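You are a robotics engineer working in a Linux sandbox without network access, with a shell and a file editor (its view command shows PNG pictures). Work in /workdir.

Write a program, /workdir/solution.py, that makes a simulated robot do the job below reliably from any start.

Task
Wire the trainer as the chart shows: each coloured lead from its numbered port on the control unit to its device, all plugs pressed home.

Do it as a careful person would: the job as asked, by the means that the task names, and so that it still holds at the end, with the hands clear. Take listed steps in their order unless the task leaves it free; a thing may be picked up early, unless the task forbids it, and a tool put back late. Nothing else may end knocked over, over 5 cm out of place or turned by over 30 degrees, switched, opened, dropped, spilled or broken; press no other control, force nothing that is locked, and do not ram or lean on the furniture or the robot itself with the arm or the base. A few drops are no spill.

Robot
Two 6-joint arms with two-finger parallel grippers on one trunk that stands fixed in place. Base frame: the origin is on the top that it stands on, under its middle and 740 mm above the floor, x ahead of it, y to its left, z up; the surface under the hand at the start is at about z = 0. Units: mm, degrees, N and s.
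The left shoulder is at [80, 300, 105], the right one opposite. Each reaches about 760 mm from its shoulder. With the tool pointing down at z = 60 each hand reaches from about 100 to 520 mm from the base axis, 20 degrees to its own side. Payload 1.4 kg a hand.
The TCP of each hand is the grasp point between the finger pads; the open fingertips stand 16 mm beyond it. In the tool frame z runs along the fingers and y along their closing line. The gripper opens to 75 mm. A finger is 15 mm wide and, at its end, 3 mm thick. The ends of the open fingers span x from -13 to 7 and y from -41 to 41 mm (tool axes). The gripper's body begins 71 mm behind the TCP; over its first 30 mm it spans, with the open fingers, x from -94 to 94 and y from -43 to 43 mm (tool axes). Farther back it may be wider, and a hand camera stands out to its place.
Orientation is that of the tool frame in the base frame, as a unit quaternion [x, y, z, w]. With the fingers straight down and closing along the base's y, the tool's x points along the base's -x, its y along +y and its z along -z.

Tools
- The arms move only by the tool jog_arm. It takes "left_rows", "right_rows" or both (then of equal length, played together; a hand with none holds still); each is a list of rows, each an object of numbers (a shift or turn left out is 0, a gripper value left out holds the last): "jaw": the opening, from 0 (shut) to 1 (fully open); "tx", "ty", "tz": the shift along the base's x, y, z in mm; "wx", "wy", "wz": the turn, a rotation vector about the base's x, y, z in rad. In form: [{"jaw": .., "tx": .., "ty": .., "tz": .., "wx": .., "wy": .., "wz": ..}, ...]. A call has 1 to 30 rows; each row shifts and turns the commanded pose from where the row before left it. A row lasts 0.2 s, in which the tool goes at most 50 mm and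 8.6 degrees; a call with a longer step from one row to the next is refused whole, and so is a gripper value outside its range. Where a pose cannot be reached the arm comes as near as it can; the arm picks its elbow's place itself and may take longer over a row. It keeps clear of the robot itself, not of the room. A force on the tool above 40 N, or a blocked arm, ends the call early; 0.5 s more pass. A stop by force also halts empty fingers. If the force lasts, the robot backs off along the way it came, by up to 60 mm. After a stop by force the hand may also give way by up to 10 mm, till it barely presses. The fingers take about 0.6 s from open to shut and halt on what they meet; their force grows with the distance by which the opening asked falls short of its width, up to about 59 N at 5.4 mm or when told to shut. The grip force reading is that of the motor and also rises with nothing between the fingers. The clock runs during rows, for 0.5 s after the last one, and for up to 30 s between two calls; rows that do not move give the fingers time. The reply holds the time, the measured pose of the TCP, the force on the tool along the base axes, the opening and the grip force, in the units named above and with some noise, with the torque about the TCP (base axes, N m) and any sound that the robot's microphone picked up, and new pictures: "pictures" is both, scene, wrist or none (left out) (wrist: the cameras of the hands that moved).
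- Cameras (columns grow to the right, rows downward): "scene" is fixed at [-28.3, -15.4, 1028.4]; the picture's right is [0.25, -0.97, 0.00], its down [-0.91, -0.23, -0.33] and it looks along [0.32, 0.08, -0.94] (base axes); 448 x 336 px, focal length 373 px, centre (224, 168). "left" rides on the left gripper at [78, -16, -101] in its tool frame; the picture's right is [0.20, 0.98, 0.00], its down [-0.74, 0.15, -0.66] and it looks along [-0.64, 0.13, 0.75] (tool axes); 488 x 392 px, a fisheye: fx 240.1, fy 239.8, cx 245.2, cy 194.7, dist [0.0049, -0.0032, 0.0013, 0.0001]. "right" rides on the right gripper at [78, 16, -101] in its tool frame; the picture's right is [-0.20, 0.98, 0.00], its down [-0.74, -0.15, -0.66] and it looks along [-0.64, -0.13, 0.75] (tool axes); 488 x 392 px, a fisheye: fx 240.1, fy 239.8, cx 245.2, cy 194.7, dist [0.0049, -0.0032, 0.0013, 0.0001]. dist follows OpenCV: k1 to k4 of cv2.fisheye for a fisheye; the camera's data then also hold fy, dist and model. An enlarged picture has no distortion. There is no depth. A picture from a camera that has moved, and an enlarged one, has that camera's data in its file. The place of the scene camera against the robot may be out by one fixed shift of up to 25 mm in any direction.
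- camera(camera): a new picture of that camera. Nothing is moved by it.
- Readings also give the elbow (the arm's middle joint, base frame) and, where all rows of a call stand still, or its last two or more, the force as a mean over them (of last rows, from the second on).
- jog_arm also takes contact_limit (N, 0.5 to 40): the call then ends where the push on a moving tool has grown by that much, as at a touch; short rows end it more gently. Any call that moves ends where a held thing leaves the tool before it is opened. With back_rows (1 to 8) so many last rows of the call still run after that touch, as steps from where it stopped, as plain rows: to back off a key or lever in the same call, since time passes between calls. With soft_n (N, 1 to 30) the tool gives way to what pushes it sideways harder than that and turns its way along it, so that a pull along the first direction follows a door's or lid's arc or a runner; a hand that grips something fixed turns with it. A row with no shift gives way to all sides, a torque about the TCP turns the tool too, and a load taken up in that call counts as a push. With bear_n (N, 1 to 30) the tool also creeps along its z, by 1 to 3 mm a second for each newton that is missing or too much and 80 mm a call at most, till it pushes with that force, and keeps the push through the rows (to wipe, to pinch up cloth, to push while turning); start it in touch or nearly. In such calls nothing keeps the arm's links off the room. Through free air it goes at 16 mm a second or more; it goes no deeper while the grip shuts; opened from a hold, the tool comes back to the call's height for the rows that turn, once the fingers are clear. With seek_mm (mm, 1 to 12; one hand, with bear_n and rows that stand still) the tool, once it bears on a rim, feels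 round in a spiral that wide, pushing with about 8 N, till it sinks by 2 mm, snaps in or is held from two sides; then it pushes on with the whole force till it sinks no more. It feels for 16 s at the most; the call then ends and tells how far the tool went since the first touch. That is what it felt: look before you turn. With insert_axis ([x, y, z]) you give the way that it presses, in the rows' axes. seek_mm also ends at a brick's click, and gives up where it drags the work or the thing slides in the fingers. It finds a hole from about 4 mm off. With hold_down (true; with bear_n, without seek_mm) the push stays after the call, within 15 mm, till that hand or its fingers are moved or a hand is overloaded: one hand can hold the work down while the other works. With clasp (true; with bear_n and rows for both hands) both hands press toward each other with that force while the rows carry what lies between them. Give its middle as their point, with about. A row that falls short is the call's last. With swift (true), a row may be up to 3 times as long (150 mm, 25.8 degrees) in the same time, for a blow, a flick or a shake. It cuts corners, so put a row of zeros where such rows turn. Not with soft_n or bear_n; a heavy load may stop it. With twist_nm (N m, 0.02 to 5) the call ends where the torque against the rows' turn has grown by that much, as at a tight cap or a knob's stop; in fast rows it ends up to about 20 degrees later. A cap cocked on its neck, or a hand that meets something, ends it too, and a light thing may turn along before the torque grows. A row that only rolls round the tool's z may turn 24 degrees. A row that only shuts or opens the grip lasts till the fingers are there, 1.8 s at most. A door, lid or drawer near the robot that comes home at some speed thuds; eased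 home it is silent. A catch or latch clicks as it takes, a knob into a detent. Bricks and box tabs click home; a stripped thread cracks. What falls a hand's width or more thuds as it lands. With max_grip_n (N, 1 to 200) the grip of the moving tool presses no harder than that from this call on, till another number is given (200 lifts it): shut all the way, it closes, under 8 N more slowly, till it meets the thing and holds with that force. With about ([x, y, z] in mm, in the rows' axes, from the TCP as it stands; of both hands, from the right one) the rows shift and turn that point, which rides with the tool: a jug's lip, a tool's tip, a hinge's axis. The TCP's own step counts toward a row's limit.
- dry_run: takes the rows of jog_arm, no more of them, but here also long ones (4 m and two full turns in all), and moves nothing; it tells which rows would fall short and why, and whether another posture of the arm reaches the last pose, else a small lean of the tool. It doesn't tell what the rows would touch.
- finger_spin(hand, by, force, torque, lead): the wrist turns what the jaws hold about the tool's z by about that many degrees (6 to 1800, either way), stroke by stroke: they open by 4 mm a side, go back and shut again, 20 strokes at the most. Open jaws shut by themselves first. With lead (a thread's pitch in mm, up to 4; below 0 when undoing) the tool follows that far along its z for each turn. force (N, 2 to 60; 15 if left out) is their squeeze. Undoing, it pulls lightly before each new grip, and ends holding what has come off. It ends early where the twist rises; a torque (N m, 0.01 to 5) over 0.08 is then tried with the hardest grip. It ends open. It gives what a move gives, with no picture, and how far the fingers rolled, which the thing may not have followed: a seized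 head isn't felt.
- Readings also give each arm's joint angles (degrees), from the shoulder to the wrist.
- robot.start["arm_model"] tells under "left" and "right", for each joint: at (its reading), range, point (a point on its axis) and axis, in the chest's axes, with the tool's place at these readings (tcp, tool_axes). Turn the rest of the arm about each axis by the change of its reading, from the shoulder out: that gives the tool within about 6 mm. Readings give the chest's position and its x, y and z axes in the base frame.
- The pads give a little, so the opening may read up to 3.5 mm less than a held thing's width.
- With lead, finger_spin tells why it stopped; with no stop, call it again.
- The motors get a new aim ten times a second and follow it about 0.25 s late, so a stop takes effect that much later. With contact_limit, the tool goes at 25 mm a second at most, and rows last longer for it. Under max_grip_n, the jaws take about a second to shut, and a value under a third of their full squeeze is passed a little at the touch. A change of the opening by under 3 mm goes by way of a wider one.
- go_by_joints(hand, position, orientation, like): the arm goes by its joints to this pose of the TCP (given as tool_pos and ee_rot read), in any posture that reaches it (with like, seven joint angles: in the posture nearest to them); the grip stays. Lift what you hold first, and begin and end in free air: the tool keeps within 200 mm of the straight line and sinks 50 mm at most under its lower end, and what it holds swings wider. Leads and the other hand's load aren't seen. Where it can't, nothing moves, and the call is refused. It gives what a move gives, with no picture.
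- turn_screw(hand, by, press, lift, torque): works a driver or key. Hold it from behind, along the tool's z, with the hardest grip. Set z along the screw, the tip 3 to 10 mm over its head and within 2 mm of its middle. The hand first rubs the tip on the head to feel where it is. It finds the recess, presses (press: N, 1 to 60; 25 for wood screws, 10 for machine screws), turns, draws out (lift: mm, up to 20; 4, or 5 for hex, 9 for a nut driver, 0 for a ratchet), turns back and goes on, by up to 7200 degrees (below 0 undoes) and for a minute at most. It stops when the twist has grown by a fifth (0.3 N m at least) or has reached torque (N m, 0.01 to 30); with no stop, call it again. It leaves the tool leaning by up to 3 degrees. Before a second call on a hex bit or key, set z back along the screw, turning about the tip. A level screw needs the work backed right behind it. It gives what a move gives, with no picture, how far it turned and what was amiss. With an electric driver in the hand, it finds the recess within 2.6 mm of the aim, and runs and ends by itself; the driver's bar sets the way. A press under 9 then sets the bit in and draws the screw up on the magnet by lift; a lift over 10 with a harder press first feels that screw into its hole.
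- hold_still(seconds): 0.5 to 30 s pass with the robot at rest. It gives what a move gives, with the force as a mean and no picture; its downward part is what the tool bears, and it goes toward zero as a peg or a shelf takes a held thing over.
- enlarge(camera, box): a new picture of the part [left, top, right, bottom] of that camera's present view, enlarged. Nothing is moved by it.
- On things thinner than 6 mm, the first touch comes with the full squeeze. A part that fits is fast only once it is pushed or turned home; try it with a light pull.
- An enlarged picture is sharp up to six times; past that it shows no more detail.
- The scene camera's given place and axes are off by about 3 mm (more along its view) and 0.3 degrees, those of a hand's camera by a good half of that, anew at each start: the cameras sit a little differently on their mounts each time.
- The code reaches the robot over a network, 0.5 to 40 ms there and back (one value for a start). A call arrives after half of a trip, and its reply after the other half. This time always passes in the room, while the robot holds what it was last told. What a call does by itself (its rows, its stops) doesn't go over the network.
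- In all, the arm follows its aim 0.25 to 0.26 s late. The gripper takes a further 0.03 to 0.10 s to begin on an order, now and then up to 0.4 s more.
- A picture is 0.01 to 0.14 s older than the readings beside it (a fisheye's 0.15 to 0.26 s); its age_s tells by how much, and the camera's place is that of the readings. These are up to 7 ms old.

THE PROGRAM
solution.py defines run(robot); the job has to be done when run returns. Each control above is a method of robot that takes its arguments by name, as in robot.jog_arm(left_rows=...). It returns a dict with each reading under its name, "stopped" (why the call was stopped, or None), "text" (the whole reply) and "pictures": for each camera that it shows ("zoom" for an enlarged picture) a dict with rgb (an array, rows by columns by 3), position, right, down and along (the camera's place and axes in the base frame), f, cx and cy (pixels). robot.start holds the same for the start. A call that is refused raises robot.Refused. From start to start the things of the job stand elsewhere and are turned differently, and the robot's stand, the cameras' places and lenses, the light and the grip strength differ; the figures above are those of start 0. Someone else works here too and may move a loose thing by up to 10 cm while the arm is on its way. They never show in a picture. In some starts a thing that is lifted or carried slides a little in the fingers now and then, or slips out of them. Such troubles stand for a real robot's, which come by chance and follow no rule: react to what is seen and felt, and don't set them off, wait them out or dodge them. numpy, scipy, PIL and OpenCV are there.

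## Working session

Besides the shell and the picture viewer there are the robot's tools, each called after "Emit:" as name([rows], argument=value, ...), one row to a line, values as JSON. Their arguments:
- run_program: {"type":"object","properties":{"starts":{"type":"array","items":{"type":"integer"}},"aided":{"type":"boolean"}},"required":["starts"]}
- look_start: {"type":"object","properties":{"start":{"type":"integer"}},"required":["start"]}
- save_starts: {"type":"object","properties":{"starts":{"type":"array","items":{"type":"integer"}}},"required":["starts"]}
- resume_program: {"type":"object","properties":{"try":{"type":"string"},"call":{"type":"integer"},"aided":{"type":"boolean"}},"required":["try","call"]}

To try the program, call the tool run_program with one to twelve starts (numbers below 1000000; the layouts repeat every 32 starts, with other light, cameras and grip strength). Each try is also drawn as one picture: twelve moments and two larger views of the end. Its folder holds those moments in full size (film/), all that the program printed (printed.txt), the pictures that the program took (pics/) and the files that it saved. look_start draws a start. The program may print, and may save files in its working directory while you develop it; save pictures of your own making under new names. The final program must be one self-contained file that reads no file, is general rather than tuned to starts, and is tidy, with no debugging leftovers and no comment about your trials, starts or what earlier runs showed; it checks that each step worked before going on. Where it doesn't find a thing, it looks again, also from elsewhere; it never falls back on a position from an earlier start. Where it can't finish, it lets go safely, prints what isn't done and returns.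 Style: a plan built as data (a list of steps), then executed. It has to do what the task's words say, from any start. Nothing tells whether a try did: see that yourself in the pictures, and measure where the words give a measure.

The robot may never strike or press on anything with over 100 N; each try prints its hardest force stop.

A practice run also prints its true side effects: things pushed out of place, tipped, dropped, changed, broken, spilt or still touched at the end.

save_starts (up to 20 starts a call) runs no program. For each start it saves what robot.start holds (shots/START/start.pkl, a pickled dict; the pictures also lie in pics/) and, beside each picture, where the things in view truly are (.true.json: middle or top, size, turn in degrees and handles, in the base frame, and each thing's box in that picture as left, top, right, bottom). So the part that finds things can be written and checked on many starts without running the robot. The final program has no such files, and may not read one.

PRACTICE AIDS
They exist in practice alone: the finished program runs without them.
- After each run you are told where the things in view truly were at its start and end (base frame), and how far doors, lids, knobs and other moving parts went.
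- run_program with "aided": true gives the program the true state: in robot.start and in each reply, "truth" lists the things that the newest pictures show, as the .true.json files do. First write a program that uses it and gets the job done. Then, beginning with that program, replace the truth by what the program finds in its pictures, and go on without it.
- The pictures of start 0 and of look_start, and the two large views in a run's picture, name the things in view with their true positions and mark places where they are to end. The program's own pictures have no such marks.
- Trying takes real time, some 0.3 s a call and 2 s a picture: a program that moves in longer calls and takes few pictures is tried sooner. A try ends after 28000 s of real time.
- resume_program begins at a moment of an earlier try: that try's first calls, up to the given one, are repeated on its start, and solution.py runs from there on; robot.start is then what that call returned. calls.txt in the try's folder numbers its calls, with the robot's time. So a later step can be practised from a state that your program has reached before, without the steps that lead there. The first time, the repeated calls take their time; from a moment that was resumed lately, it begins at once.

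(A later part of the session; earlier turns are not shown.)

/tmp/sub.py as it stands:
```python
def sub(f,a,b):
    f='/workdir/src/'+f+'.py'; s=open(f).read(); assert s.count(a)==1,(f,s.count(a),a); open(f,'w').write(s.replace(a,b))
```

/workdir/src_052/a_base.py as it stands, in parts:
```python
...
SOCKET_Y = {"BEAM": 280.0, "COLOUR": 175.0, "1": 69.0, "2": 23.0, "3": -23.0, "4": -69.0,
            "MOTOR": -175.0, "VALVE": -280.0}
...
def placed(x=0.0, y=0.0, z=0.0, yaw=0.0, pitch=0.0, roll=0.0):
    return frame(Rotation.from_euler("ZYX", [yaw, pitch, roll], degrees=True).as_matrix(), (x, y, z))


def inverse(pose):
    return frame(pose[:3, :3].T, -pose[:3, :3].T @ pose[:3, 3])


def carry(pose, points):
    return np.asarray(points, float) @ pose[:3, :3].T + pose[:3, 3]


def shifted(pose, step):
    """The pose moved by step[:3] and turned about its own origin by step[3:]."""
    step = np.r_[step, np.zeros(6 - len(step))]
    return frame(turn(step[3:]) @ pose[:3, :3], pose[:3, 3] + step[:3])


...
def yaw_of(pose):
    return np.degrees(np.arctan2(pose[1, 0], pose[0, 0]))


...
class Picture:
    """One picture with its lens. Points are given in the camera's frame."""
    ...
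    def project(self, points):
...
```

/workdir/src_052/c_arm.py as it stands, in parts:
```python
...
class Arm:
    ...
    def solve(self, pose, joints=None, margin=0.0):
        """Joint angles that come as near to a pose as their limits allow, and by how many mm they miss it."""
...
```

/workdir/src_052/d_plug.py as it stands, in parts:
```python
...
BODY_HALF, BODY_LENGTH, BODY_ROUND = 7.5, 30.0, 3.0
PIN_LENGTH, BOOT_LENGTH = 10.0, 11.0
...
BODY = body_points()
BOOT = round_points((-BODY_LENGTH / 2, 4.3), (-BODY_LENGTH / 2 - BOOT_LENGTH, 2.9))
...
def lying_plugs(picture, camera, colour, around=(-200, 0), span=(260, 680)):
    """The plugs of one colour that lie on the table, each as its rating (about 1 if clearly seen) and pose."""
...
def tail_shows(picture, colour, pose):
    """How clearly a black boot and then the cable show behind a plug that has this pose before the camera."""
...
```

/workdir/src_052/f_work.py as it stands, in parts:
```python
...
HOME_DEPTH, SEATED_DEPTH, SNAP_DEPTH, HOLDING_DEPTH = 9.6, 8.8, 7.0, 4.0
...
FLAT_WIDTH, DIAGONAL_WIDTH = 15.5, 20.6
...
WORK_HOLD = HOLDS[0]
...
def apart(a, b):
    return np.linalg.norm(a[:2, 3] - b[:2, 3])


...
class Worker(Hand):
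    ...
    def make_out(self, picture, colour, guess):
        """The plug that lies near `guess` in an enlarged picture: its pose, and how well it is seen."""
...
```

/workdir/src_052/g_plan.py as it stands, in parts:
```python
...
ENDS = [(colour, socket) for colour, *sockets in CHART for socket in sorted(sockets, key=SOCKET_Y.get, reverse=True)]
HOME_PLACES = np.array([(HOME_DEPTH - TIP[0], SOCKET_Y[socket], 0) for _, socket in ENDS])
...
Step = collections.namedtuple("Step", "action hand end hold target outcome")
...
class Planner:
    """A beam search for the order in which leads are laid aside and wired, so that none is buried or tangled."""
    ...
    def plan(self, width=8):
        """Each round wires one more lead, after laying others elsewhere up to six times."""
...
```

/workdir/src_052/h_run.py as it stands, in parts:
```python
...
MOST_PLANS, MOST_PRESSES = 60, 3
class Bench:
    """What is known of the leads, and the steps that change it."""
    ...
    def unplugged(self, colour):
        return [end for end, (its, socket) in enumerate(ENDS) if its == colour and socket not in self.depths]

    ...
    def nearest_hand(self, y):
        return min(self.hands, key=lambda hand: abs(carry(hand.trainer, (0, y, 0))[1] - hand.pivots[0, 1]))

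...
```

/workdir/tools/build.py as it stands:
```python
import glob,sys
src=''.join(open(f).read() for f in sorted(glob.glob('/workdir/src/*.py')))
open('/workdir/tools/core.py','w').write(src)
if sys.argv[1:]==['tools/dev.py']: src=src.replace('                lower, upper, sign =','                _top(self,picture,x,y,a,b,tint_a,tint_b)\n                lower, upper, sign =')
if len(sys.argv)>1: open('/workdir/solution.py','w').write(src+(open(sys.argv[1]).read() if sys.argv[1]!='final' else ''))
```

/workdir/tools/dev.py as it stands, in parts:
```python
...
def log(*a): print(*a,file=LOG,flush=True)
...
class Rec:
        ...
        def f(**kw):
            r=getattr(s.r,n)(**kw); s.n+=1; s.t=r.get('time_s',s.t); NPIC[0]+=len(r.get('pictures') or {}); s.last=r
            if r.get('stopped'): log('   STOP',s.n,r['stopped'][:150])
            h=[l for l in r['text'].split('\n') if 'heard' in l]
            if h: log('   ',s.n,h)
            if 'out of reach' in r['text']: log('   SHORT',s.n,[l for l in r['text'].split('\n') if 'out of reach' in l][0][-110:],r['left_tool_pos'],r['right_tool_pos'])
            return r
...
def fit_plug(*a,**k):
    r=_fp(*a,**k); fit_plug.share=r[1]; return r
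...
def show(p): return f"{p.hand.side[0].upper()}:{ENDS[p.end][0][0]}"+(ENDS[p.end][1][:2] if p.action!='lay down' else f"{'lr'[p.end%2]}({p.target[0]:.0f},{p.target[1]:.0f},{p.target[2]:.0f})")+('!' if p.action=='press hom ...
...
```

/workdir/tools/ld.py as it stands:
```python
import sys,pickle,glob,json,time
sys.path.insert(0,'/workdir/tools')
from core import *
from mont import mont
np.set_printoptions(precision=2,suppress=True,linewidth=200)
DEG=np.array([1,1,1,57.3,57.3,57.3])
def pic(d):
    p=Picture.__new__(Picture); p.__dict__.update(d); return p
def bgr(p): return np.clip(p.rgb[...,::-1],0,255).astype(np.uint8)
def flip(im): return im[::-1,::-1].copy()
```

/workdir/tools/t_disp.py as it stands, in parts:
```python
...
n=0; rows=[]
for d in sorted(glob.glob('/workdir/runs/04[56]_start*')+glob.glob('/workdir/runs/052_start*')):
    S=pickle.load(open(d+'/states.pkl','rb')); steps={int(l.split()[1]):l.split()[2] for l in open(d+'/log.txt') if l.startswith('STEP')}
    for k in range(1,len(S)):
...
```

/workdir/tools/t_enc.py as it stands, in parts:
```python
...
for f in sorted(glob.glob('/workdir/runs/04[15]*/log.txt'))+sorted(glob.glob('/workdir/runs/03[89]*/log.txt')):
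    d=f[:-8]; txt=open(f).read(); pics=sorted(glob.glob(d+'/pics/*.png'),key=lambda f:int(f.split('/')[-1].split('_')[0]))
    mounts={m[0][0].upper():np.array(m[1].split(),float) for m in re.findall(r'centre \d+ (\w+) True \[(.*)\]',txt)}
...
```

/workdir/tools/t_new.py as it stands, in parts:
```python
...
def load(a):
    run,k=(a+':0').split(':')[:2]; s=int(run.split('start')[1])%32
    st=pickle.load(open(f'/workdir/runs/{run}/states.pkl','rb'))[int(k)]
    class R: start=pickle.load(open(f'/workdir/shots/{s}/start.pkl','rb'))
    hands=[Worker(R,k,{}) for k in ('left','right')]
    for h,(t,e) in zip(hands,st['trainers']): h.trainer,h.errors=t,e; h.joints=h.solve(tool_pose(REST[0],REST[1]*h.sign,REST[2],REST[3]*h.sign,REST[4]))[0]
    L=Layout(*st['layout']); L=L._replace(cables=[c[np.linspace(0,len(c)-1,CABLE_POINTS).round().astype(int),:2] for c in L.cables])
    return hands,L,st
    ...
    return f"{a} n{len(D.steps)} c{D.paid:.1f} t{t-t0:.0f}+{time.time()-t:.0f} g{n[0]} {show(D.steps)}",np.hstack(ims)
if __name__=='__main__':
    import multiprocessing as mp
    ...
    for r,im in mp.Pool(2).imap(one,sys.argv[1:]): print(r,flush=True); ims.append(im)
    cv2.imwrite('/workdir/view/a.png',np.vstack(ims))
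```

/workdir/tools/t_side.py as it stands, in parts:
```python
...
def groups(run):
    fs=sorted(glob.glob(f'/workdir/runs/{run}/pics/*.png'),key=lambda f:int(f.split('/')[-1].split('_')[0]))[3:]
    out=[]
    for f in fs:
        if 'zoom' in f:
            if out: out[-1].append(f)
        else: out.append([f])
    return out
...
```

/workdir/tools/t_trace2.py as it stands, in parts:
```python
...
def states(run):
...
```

```bash
cd /workdir/tools; cat > t_out.py <<'E'
# offline make_out on saved close-ups: python3 t_out.py  (collect -> outs.pkl, then rate)
from t_new import *
import re,os
def data(f):
    d=json.load(open(f[:-4]+'.json')); d['rgb']=cv2.imread(f)[...,::-1].copy(); return d
def pose_of(s):
    m=re.match(r'\(([-\d.]+),([-\d.]+),([-\d.]+)\|([-\d]+)(?: p([-\d]+) r([-\d]+))?\)',s); v=[float(x or 0) for x in m.groups()]; return placed(*v)
def cases(run,limit=0.8):
    d=f'/workdir/runs/{run}'; calls=[l.split() for l in open(d+'/calls.txt') if l[0].isdigit()]
    en=[int(c[0]) for c in calls if c[3]=='enlarge']
    fs=sorted(glob.glob(d+'/pics/*.png'),key=lambda f:int(f.split('/')[-1].split('_')[0])); zs=[f for f in fs if 'zoom' in f]
    k=0; mounts={}
    for l in open(d+'/log.txt'):
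        if l.startswith('  survey'): k+=1
        if l.startswith('  centre'): w=l.split(); mounts[w[2][0]]=np.array(l.split('[')[1].split(']')[0].split(),float)
        m=re.match(r'    out (\d+) (.) (\w+) (\(.*?\)) -> (\(.*?\)) ([\d.]+)',l)
        if m and 0<float(m[6])<limit:
            z=zs[en.index(int(m[1]))]; side='left' if m[2]=='l' else 'right'
            whole=[f for f in fs[:fs.index(z)] if side in f][-1]
            yield dict(run=run,call=int(m[1]),side=side,colour=m[3],guess=pose_of(m[4]),old=m[5],share=float(m[6]),zoom=z,whole=whole,k=k,mount=mounts[m[2]])
def one(c):
    n=len(pickle.load(open(f"/workdir/runs/{c['run']}/states.pkl",'rb')))
    hands,L,st=load(f"{c['run']}:{min(c['k'],n-1)}"); h=hands[c['side']=='right']
    W=Picture(data(c['whole'])); Z=Picture(data(c['zoom']),W.balance)
    h.joints=h.solve(W.reading@inverse(h.mount),h.joints)[0]; h.mount[:3,3]=c['mount']
    t=time.time(); p,s=h.make_out(Z,c['colour'],c['guess']); t=time.time()-t
    im=bgr(Z).copy(); seen=inverse(h.camera())@p
    for part in (BODY,BOOT): cv2.polylines(im,[cv2.convexHull(Z.project(carry(seen,part)).astype(np.int32))],True,(255,0,255),2)
    im=cv2.resize(im,(190,190)); cv2.putText(im,f"{c['run'][9:]}:{c['call']} {c['share']:.2f}>{s:.2f}",(2,12),0,.42,(0,0,0),1,cv2.LINE_AA)
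    y,pi,r=Rotation.from_matrix(p[:3,:3]).as_euler('ZYX',degrees=True); cv2.putText(im,f"z{p[2,3]:.0f} y{y:.0f} p{pi:.0f} r{r:.0f}",(2,186),0,.42,(0,0,0),1,cv2.LINE_AA)
    return s,t,im
if __name__=='__main__':
    import multiprocessing as mp
    C=[c for d in sorted(glob.glob('/workdir/runs/04[56]_start*')+glob.glob('/workdir/runs/052_start*')) for c in cases(d.split('/')[-1])]
    R=mp.Pool(2).map(one,C)
    old=np.array([c['share'] for c in C]); new=np.array([r[0] for r in R])
    print(len(C),'old',old.mean(),'new',new.mean(),'>.8',(new>.8).sum(),'<.6',(old<.6).sum(),(new<.6).sum(),'time',np.mean([r[1] for r in R]))
    ims=[R[i][2] for i in np.argsort(old)][:40]; ims+=[0*ims[0]]*(-len(ims)%10)
    cv2.imwrite('/workdir/view/a.png',np.vstack([np.hstack(ims[k:k+10]) for k in range(0,len(ims),10)]))
E
OMP_NUM_THREADS=1 timeout 550 python3 t_out.py; cd ..; python3 - <<'E'
import sys; sys.path.insert(0,'/tmp')
from sub import sub
sub('d_plug','''def lying_plugs(picture, camera, colour, around=(-200, 0), span=(260, 680)):
''','''def lying_plugs(picture, camera, colour, around, span, attitude=ATTITUDES[0]):
''')
sub('d_plug','''PIN_LENGTH, BOOT_LENGTH = 10.0, 11.0
''','''PIN_LENGTH, BOOT_LENGTH = 10.0, 11.0
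# How a plug may rest, as its height, pitch and roll: flat, on an edge, on a cable, or nose down on its pin.
ATTITUDES = [(BODY_HALF, 0, 0), (9.5, 0, 45), (12.5, 0, 0), (13, 22, 0), (14, 22, 45), (18.5, 42, 0), (18.5, 42, 45)]
''')
sub('d_plug','''        middle = np.array([x[0, column + 50], y[row + 50, 0]])
''','''        middle = np.array([x[0, column + 50], y[row + 50, 0]])
        sight = np.r_[middle, BODY_HALF] - camera[:3, 3]
''')
sub('d_plug','''            pose = placed(*middle, BODY_HALF, yaw)
''','''            pose = placed(*camera[:3, 3] + sight * (attitude[0] - camera[2, 3]) / sight[2], yaw, *attitude[1:])
''')
sub('d_plug','''            if (camera[:2, 3] - middle) @ pose[:2, 0] > 0:
''','''            if sight @ pose[:3, 0] < 0:
''')
sub('f_work','''        camera = self.camera()
        found = [pose for rating, pose in lying_plugs(picture, camera, colour, guess[:2, 3], (80, 80)) if rating > 0.55]
        if not found:
            return guess, 0
        lying = min(found, key=lambda pose: apart(pose, guess))
        seen, share = fit_plug(picture, inverse(camera) @ lying, [3, 3, 1, 1, 1, 6])
        if share < 0.85 or tail_shows(picture, colour, seen) < 0.7:
            sight = lying[:3, 3] - camera[:3, 3]
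            starts = [shifted(lying, sight * height / sight[2]) @ placed(0, 0, 0, yaw, pitch, roll)
                      for height, pitch, roll in ((0, 0, 0), (2, 0, 45), (5, 0, 0), (9, 30, 0)) for yaw in (0, 180)]
            fits = [fit_plug(picture, inverse(camera) @ start, [4, 4, 3, 12, 10, 8]) for start in starts + [guess]]
''','''        def nearest(attitude):
            found = lying_plugs(picture, camera, colour, guess[:2, 3], (80, 80), attitude)
            return sorted((pose for rating, pose in found if rating > 0.55), key=lambda pose: apart(pose, guess))[:1]
        camera = self.camera()
        flat = nearest(ATTITUDES[0])
        seen, share = fit_plug(picture, inverse(camera) @ flat[0], [3, 3, 1, 1, 1, 6]) if flat else (None, 0)
        if share < 0.85 or tail_shows(picture, colour, seen) < 0.7:
            starts = [placed(*pose[:3, 3], yaw_of(pose) + about, *attitude[1:])
                      for attitude in ATTITUDES for pose in nearest(attitude) for about in (0, 180)]
            if not starts:
                return guess, 0
            fits = [fit_plug(picture, inverse(camera) @ start, [4, 4, 3, 12, 10, 8]) for start in starts + [guess]]
''')
sub('f_work','''            seen, share = max([(seen, share + 0.06)] + fits,
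''','''            seen, share = max([(seen, share + 0.06)] * len(flat) + fits,
''')
sub('h_run','''            in lying_plugs(hand.pictures[0], hand.camera(), colour, span=(260, 520)) if pose[0, 3] < -14]
'''.replace('            in','                     in'),'''                     in lying_plugs(hand.pictures[0], hand.camera(), colour, (-200, 0), (260, 520)) if pose[0, 3] < -14]
''')
E
python3 tools/build.py tools/dev.py; cd tools; OMP_NUM_THREADS=1 timeout 550 python3 t_out.py
```

```text
60 old 0.6556666666666666 new 0.6514753438335679 >.8 6 <.6 18 21 time 0.6638965845108032
60 old 0.6556666666666666 new 0.8532172872954101 >.8 38 <.6 18 5 time 1.7236912290255229
```

View /workdir/view/a.png

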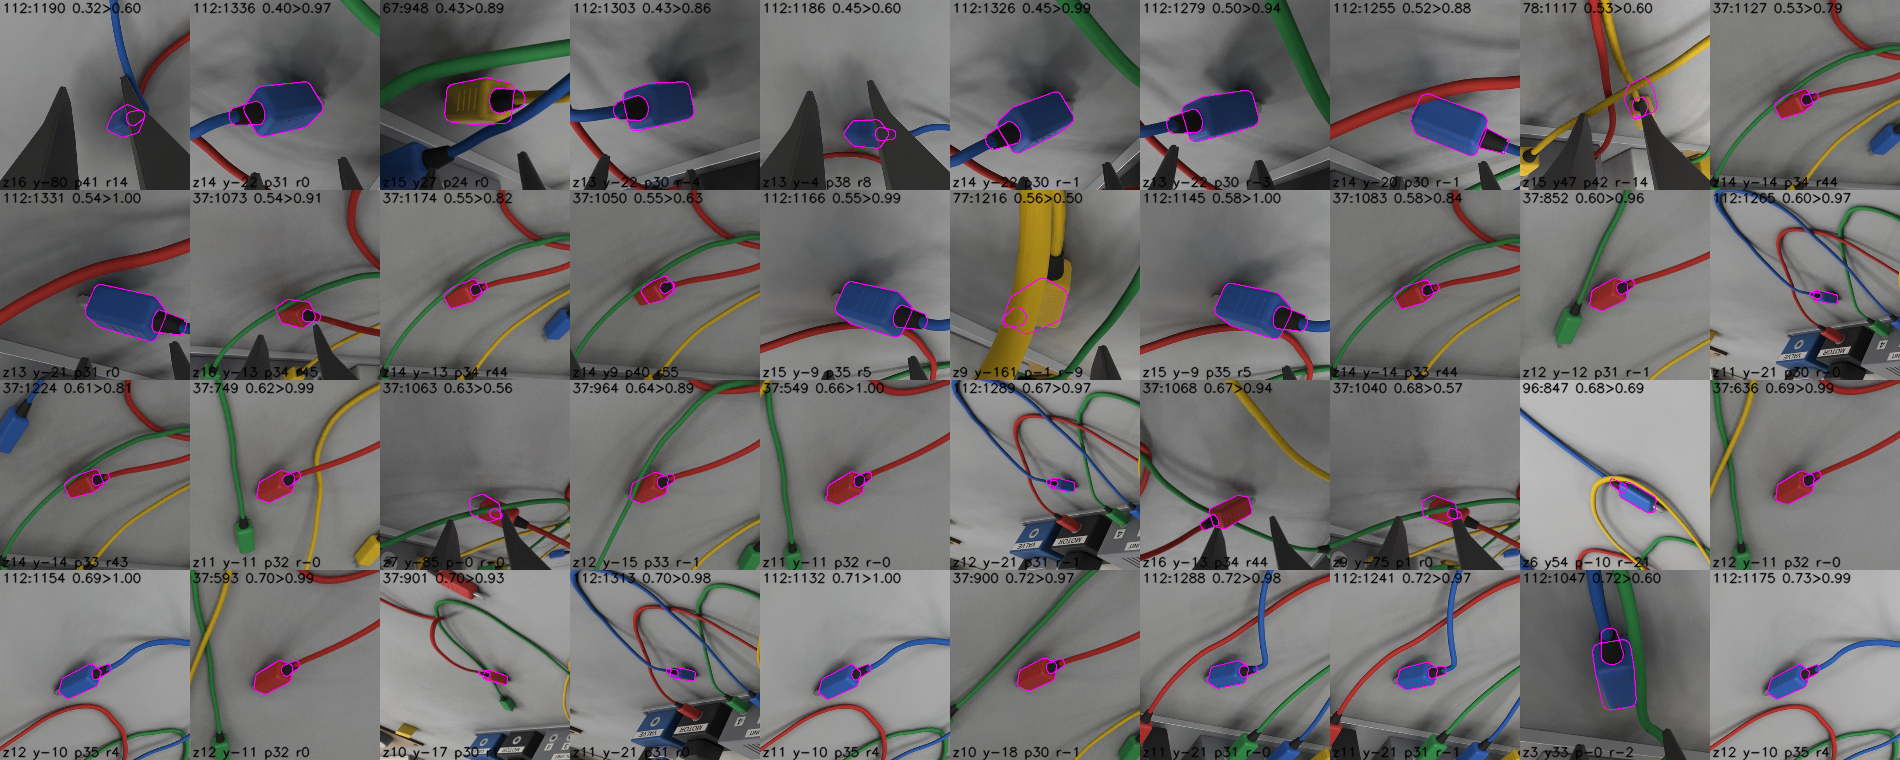

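```bash
cd /workdir; python3 - <<'E'
import sys; sys.path.insert(0,'/tmp')
from sub import sub
sub('d_plug','''ATTITUDES = [(BODY_HALF, 0, 0), (9.5, 0, 45), (12.5, 0, 0), (13, 22, 0), (14, 22, 45), (18.5, 42, 0), (18.5, 42, 45)]''',
'''ATTITUDES = [(BODY_HALF, 0, 0), (9.5, 0, 45), (12.5, 0, 0), (10.5, 15, 0), (14, 32, 0), (15, 32, 45), (19, 46, 22)]''')
E
python3 tools/build.py tools/dev.py; cd tools; OMP_NUM_THREADS=1 timeout 280 python3 t_out.py; cat > t_out2.py <<'E'
from t_out import *
def two(c):
    s,t,im=one(c); return s,t,im
if __name__=='__main__':
    import multiprocessing as mp
    C=[c for d in sorted(glob.glob('/workdir/runs/046_start*')+glob.glob('/workdir/runs/052_start*')) for c in cases(d.split('/')[-1],0.88) if c['share']>=0.8]
    C=C[::max(1,len(C)//40)][:40]
    R=mp.Pool(2).map(one,C)
    ims=[]
    for c,r in zip(C,R):
        im=r[2]; cv2.putText(im,c['old'].split(',')[2],(2,172),0,.42,(200,0,0),1,cv2.LINE_AA); ims.append(im)
    ims+=[0*ims[0]]*(-len(ims)%10)
    cv2.imwrite('/workdir/view/a.png',np.vstack([np.hstack(ims[k:k+10]) for k in range(0,len(ims),10)]))
E
OMP_NUM_THREADS=1 timeout 280 python3 t_out2.py
```

```text
60 old 0.6556666666666666 new 0.8444225545416902 >.8 39 <.6 18 7 time 1.6369849920272828
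```

View /workdir/view/a.png

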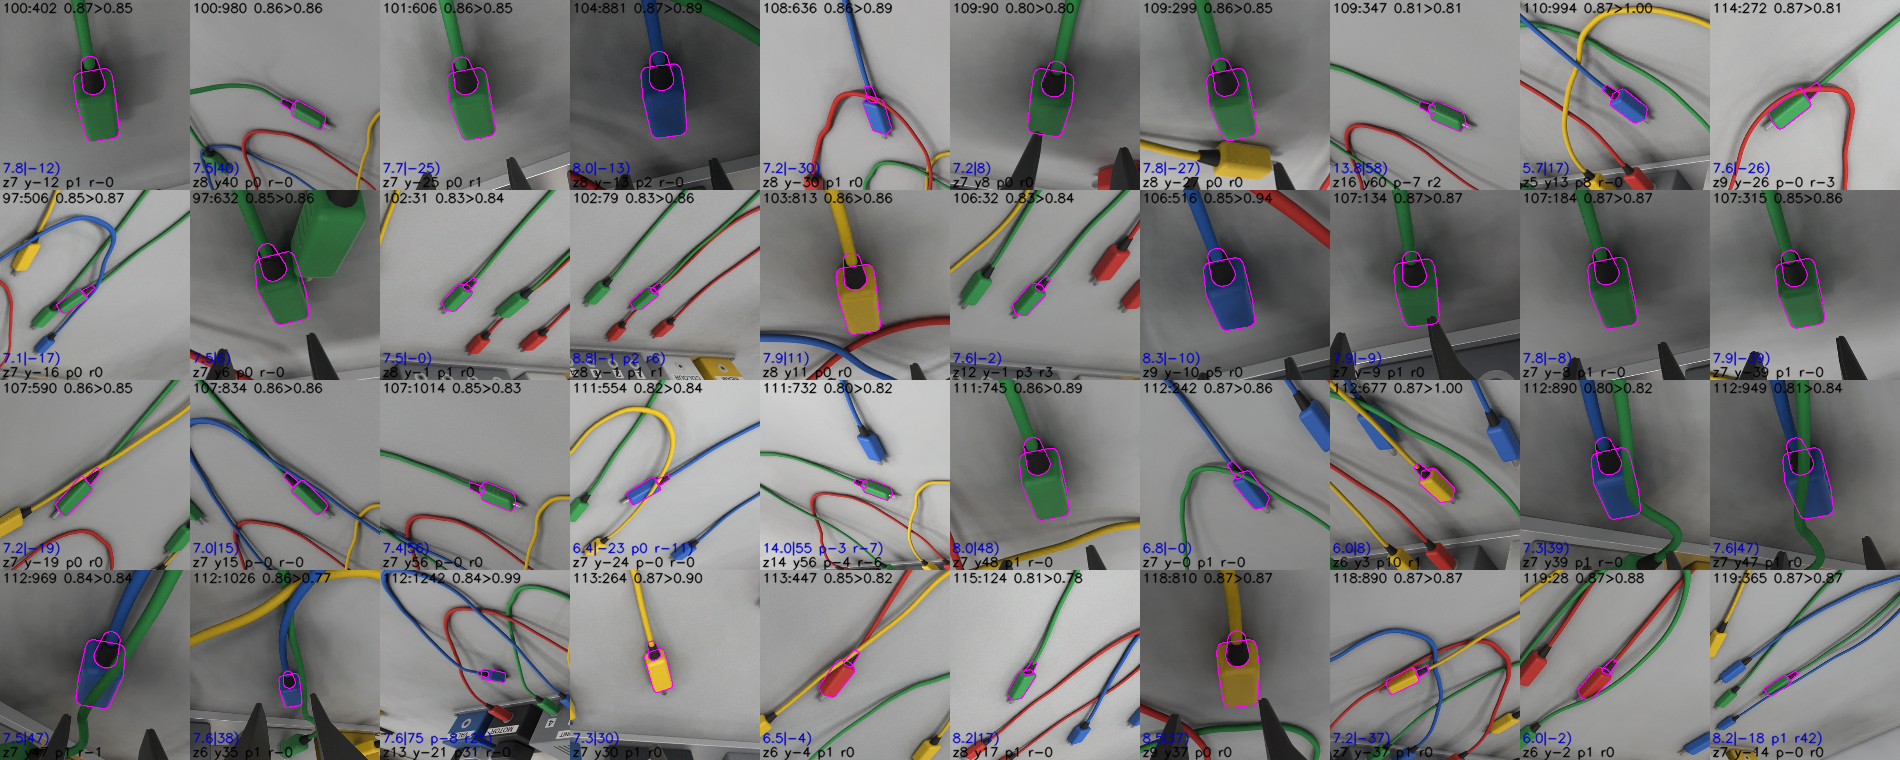

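```bash
cd /workdir; python3 - <<'E'
import sys; sys.path.insert(0,'/tmp')
from sub import sub
sub('h_run','''    def make_plan(self):
        """The steps that are left. Plugs that sit too shallow in their sockets come first.

        If there is no way to free a lead from under others, it is wired as it lies.
        """
        pressing = [Step("press home", self.nearest_hand(SOCKET_Y[socket]), end, WORK_HOLD, HOME_PLACES[end],
                         self.layout.places) for end, (_, socket) in enumerate(ENDS)
                    if self.depths.get(socket, HOME_DEPTH) < SEATED_DEPTH and self.presses[socket] < MOST_PRESSES]
        uncovered = self.layout._replace(under=np.zeros_like(self.layout.under), links=np.zeros_like(self.layout.links))
        plans = (Planner(self.hands, layout, self.setbacks, self.detours, self.busy).plan().steps
                 for layout in (self.layout, uncovered))
        return pressing or next(filter(None, plans), [])
''','''    def wiring_steps(self):
        """The steps that plug in the most. A lead that cannot be freed from under others is wired as it lies."""
        def plugged(steps):
            return sum(step.action == "plug in" for step in steps)
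        threaded, best = (self.layout.links != 0) & ~self.layout.loose.reshape(-1, 2).any(1), []
        for heeded in (True, ~threaded, False):
            layout = self.layout._replace(under=self.layout.under & heeded, links=self.layout.links * heeded)
            steps = Planner(self.hands, layout, self.setbacks, self.detours, self.busy).plan().steps
            best = max(best, steps, key=plugged)
            if plugged(best) == self.layout.loose.sum():
                break
        return best

    def make_plan(self):
        """The steps that are left. Plugs that sit too shallow in their sockets come first."""
        pressing = [Step("press home", self.nearest_hand(SOCKET_Y[socket]), end, WORK_HOLD, HOME_PLACES[end],
                         self.layout.places) for end, (_, socket) in enumerate(ENDS)
                    if self.depths.get(socket, HOME_DEPTH) < SEATED_DEPTH and self.presses[socket] < MOST_PRESSES]
        return pressing or self.wiring_steps()
''')
sub('h_run','''        known = [self.plugs[end] for end in self.unplugged(colour) if end in self.plugs]
''','''        doubted = [end for end, _, _ in self.setbacks]
        known = [self.plugs[end] for end in self.unplugged(colour) if end in self.plugs and end not in doubted]
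''')
sub('f_work','''                allowance = np.clip(allowance + (0.5 if attempt else 0.25) * ((-2, 0, 0) - tip), -6, 6)
''','''                allowance += (0.5 if attempt or off > 5 else 0.25) * ((-2, 0, 0) - tip)
                allowance = np.clip(allowance, -MOST_ALLOWANCE, MOST_ALLOWANCE)
''')
sub('f_work','''FLAT_WIDTH, DIAGONAL_WIDTH = 15.5, 20.6
''','''FLAT_WIDTH, DIAGONAL_WIDTH = 15.5, 20.6
MOST_ALLOWANCE = np.array([6, 10, 16])  # How far off a socket the aim may lie to make up for the arm's sag.
''')
E
python3 tools/build.py tools/dev.py; cd tools; cat > t_fb.py <<'E'
from t_new import *
def f(a):
    hands,L,st=load(a)
    b=Bench.__new__(Bench); b.hands,b.layout,b.setbacks,b.detours,b.busy=hands,L,st['setbacks'],st['detours'],st.get('busy')
    t0=time.time(); S=b.wiring_steps()
    return f"{a} loose {L.loose.sum()} plugged {sum(s.action=='plug in' for s in S)} {time.time()-t0:.0f}s {show(S)}"
if __name__=='__main__':
    import multiprocessing as mp
    for r in mp.Pool(2).imap(f,sys.argv[1:]): print(r,flush=True)
E
OMP_NUM_THREADS=1 timeout 500 python3 t_fb.py 052_start112:4 052_start112:6 052_start112:14 052_start112:16 045_start67:20 052_start98:20; cd ..; python3 - <<'E'
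import glob,re
for f in sorted(glob.glob('/workdir/runs/04[56]_start*/log.txt')+glob.glob('/workdir/runs/052_start*/log.txt')):
    loose=0; out=[]; k=-1
    for l in open(f):
        if l.startswith('  survey'): loose=len(re.findall(r' [rgby][lr]\(',l)); k+=1
        if l.startswith('PLAN'):
            n=len(re.findall(r':[rgby](?:\d|[A-Z]{2})',l))
            if n<loose: out.append(f'{k}:{n}/{loose}')
    if out: print(f.split('/')[-2],*out)
E
```

```text
052_start112:4 loose 6 plugged 6 9s R:yl(-205,20) L:rr(-105,20) L:rl(-80,100) R:rMO L:r1 R:br(-205,-100) L:b3 R:bVA R:yr(-80,-100) L:yl(-80,100) R:y2 L:yBE
052_start112:6 loose 6 plugged 6 11s R:br(-155,-100) L:b3 R:bVA L:rr(-105,20) L:rl(-80,100) R:rMO L:r1 R:yr(-80,-100) L:yl(-80,100) R:y2 L:yBE
052_start112:14 loose 2 plugged 2 6s R:br(-205,-100) L:b3 R:bVA
052_start112:16 loose 2 plugged 2 6s L:br(-205,-100) L:b3 R:bVA
045_start67:20 loose 2 plugged 2 5s R:yl(-80,100) L:y2 L:yBE
052_start98:20 loose 1 plugged 1 4s R:rMO
045_start37 21:2/4 22:2/4 23:2/4 26:2/4 27:1/3
045_start67 19:1/3 20:0/2 21:0/2
045_start72 24:0/2 25:0/2
052_start112 4:4/6 5:4/6 6:4/6 8:4/6 10:2/4
```

```bash
cd /workdir && ls && cp -r src src_053 && python3 tools/build.py tools/dev.py && wc -l src/*.py solution.py
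```

```text
pics
runs
shots
solution.py
src
src_032
src_034
src_037
src_038
src_039
src_041
src_045
src_046
src_052
start0
tools
view
   156 src/a_base.py
   125 src/b_face.py
   140 src/c_arm.py
   147 src/d_plug.py
   146 src/e_hand.py
   335 src/f_work.py
   333 src/g_plan.py
   103 src/g_view.py
   225 src/h_run.py
  1798 solution.py
  3508 total
```

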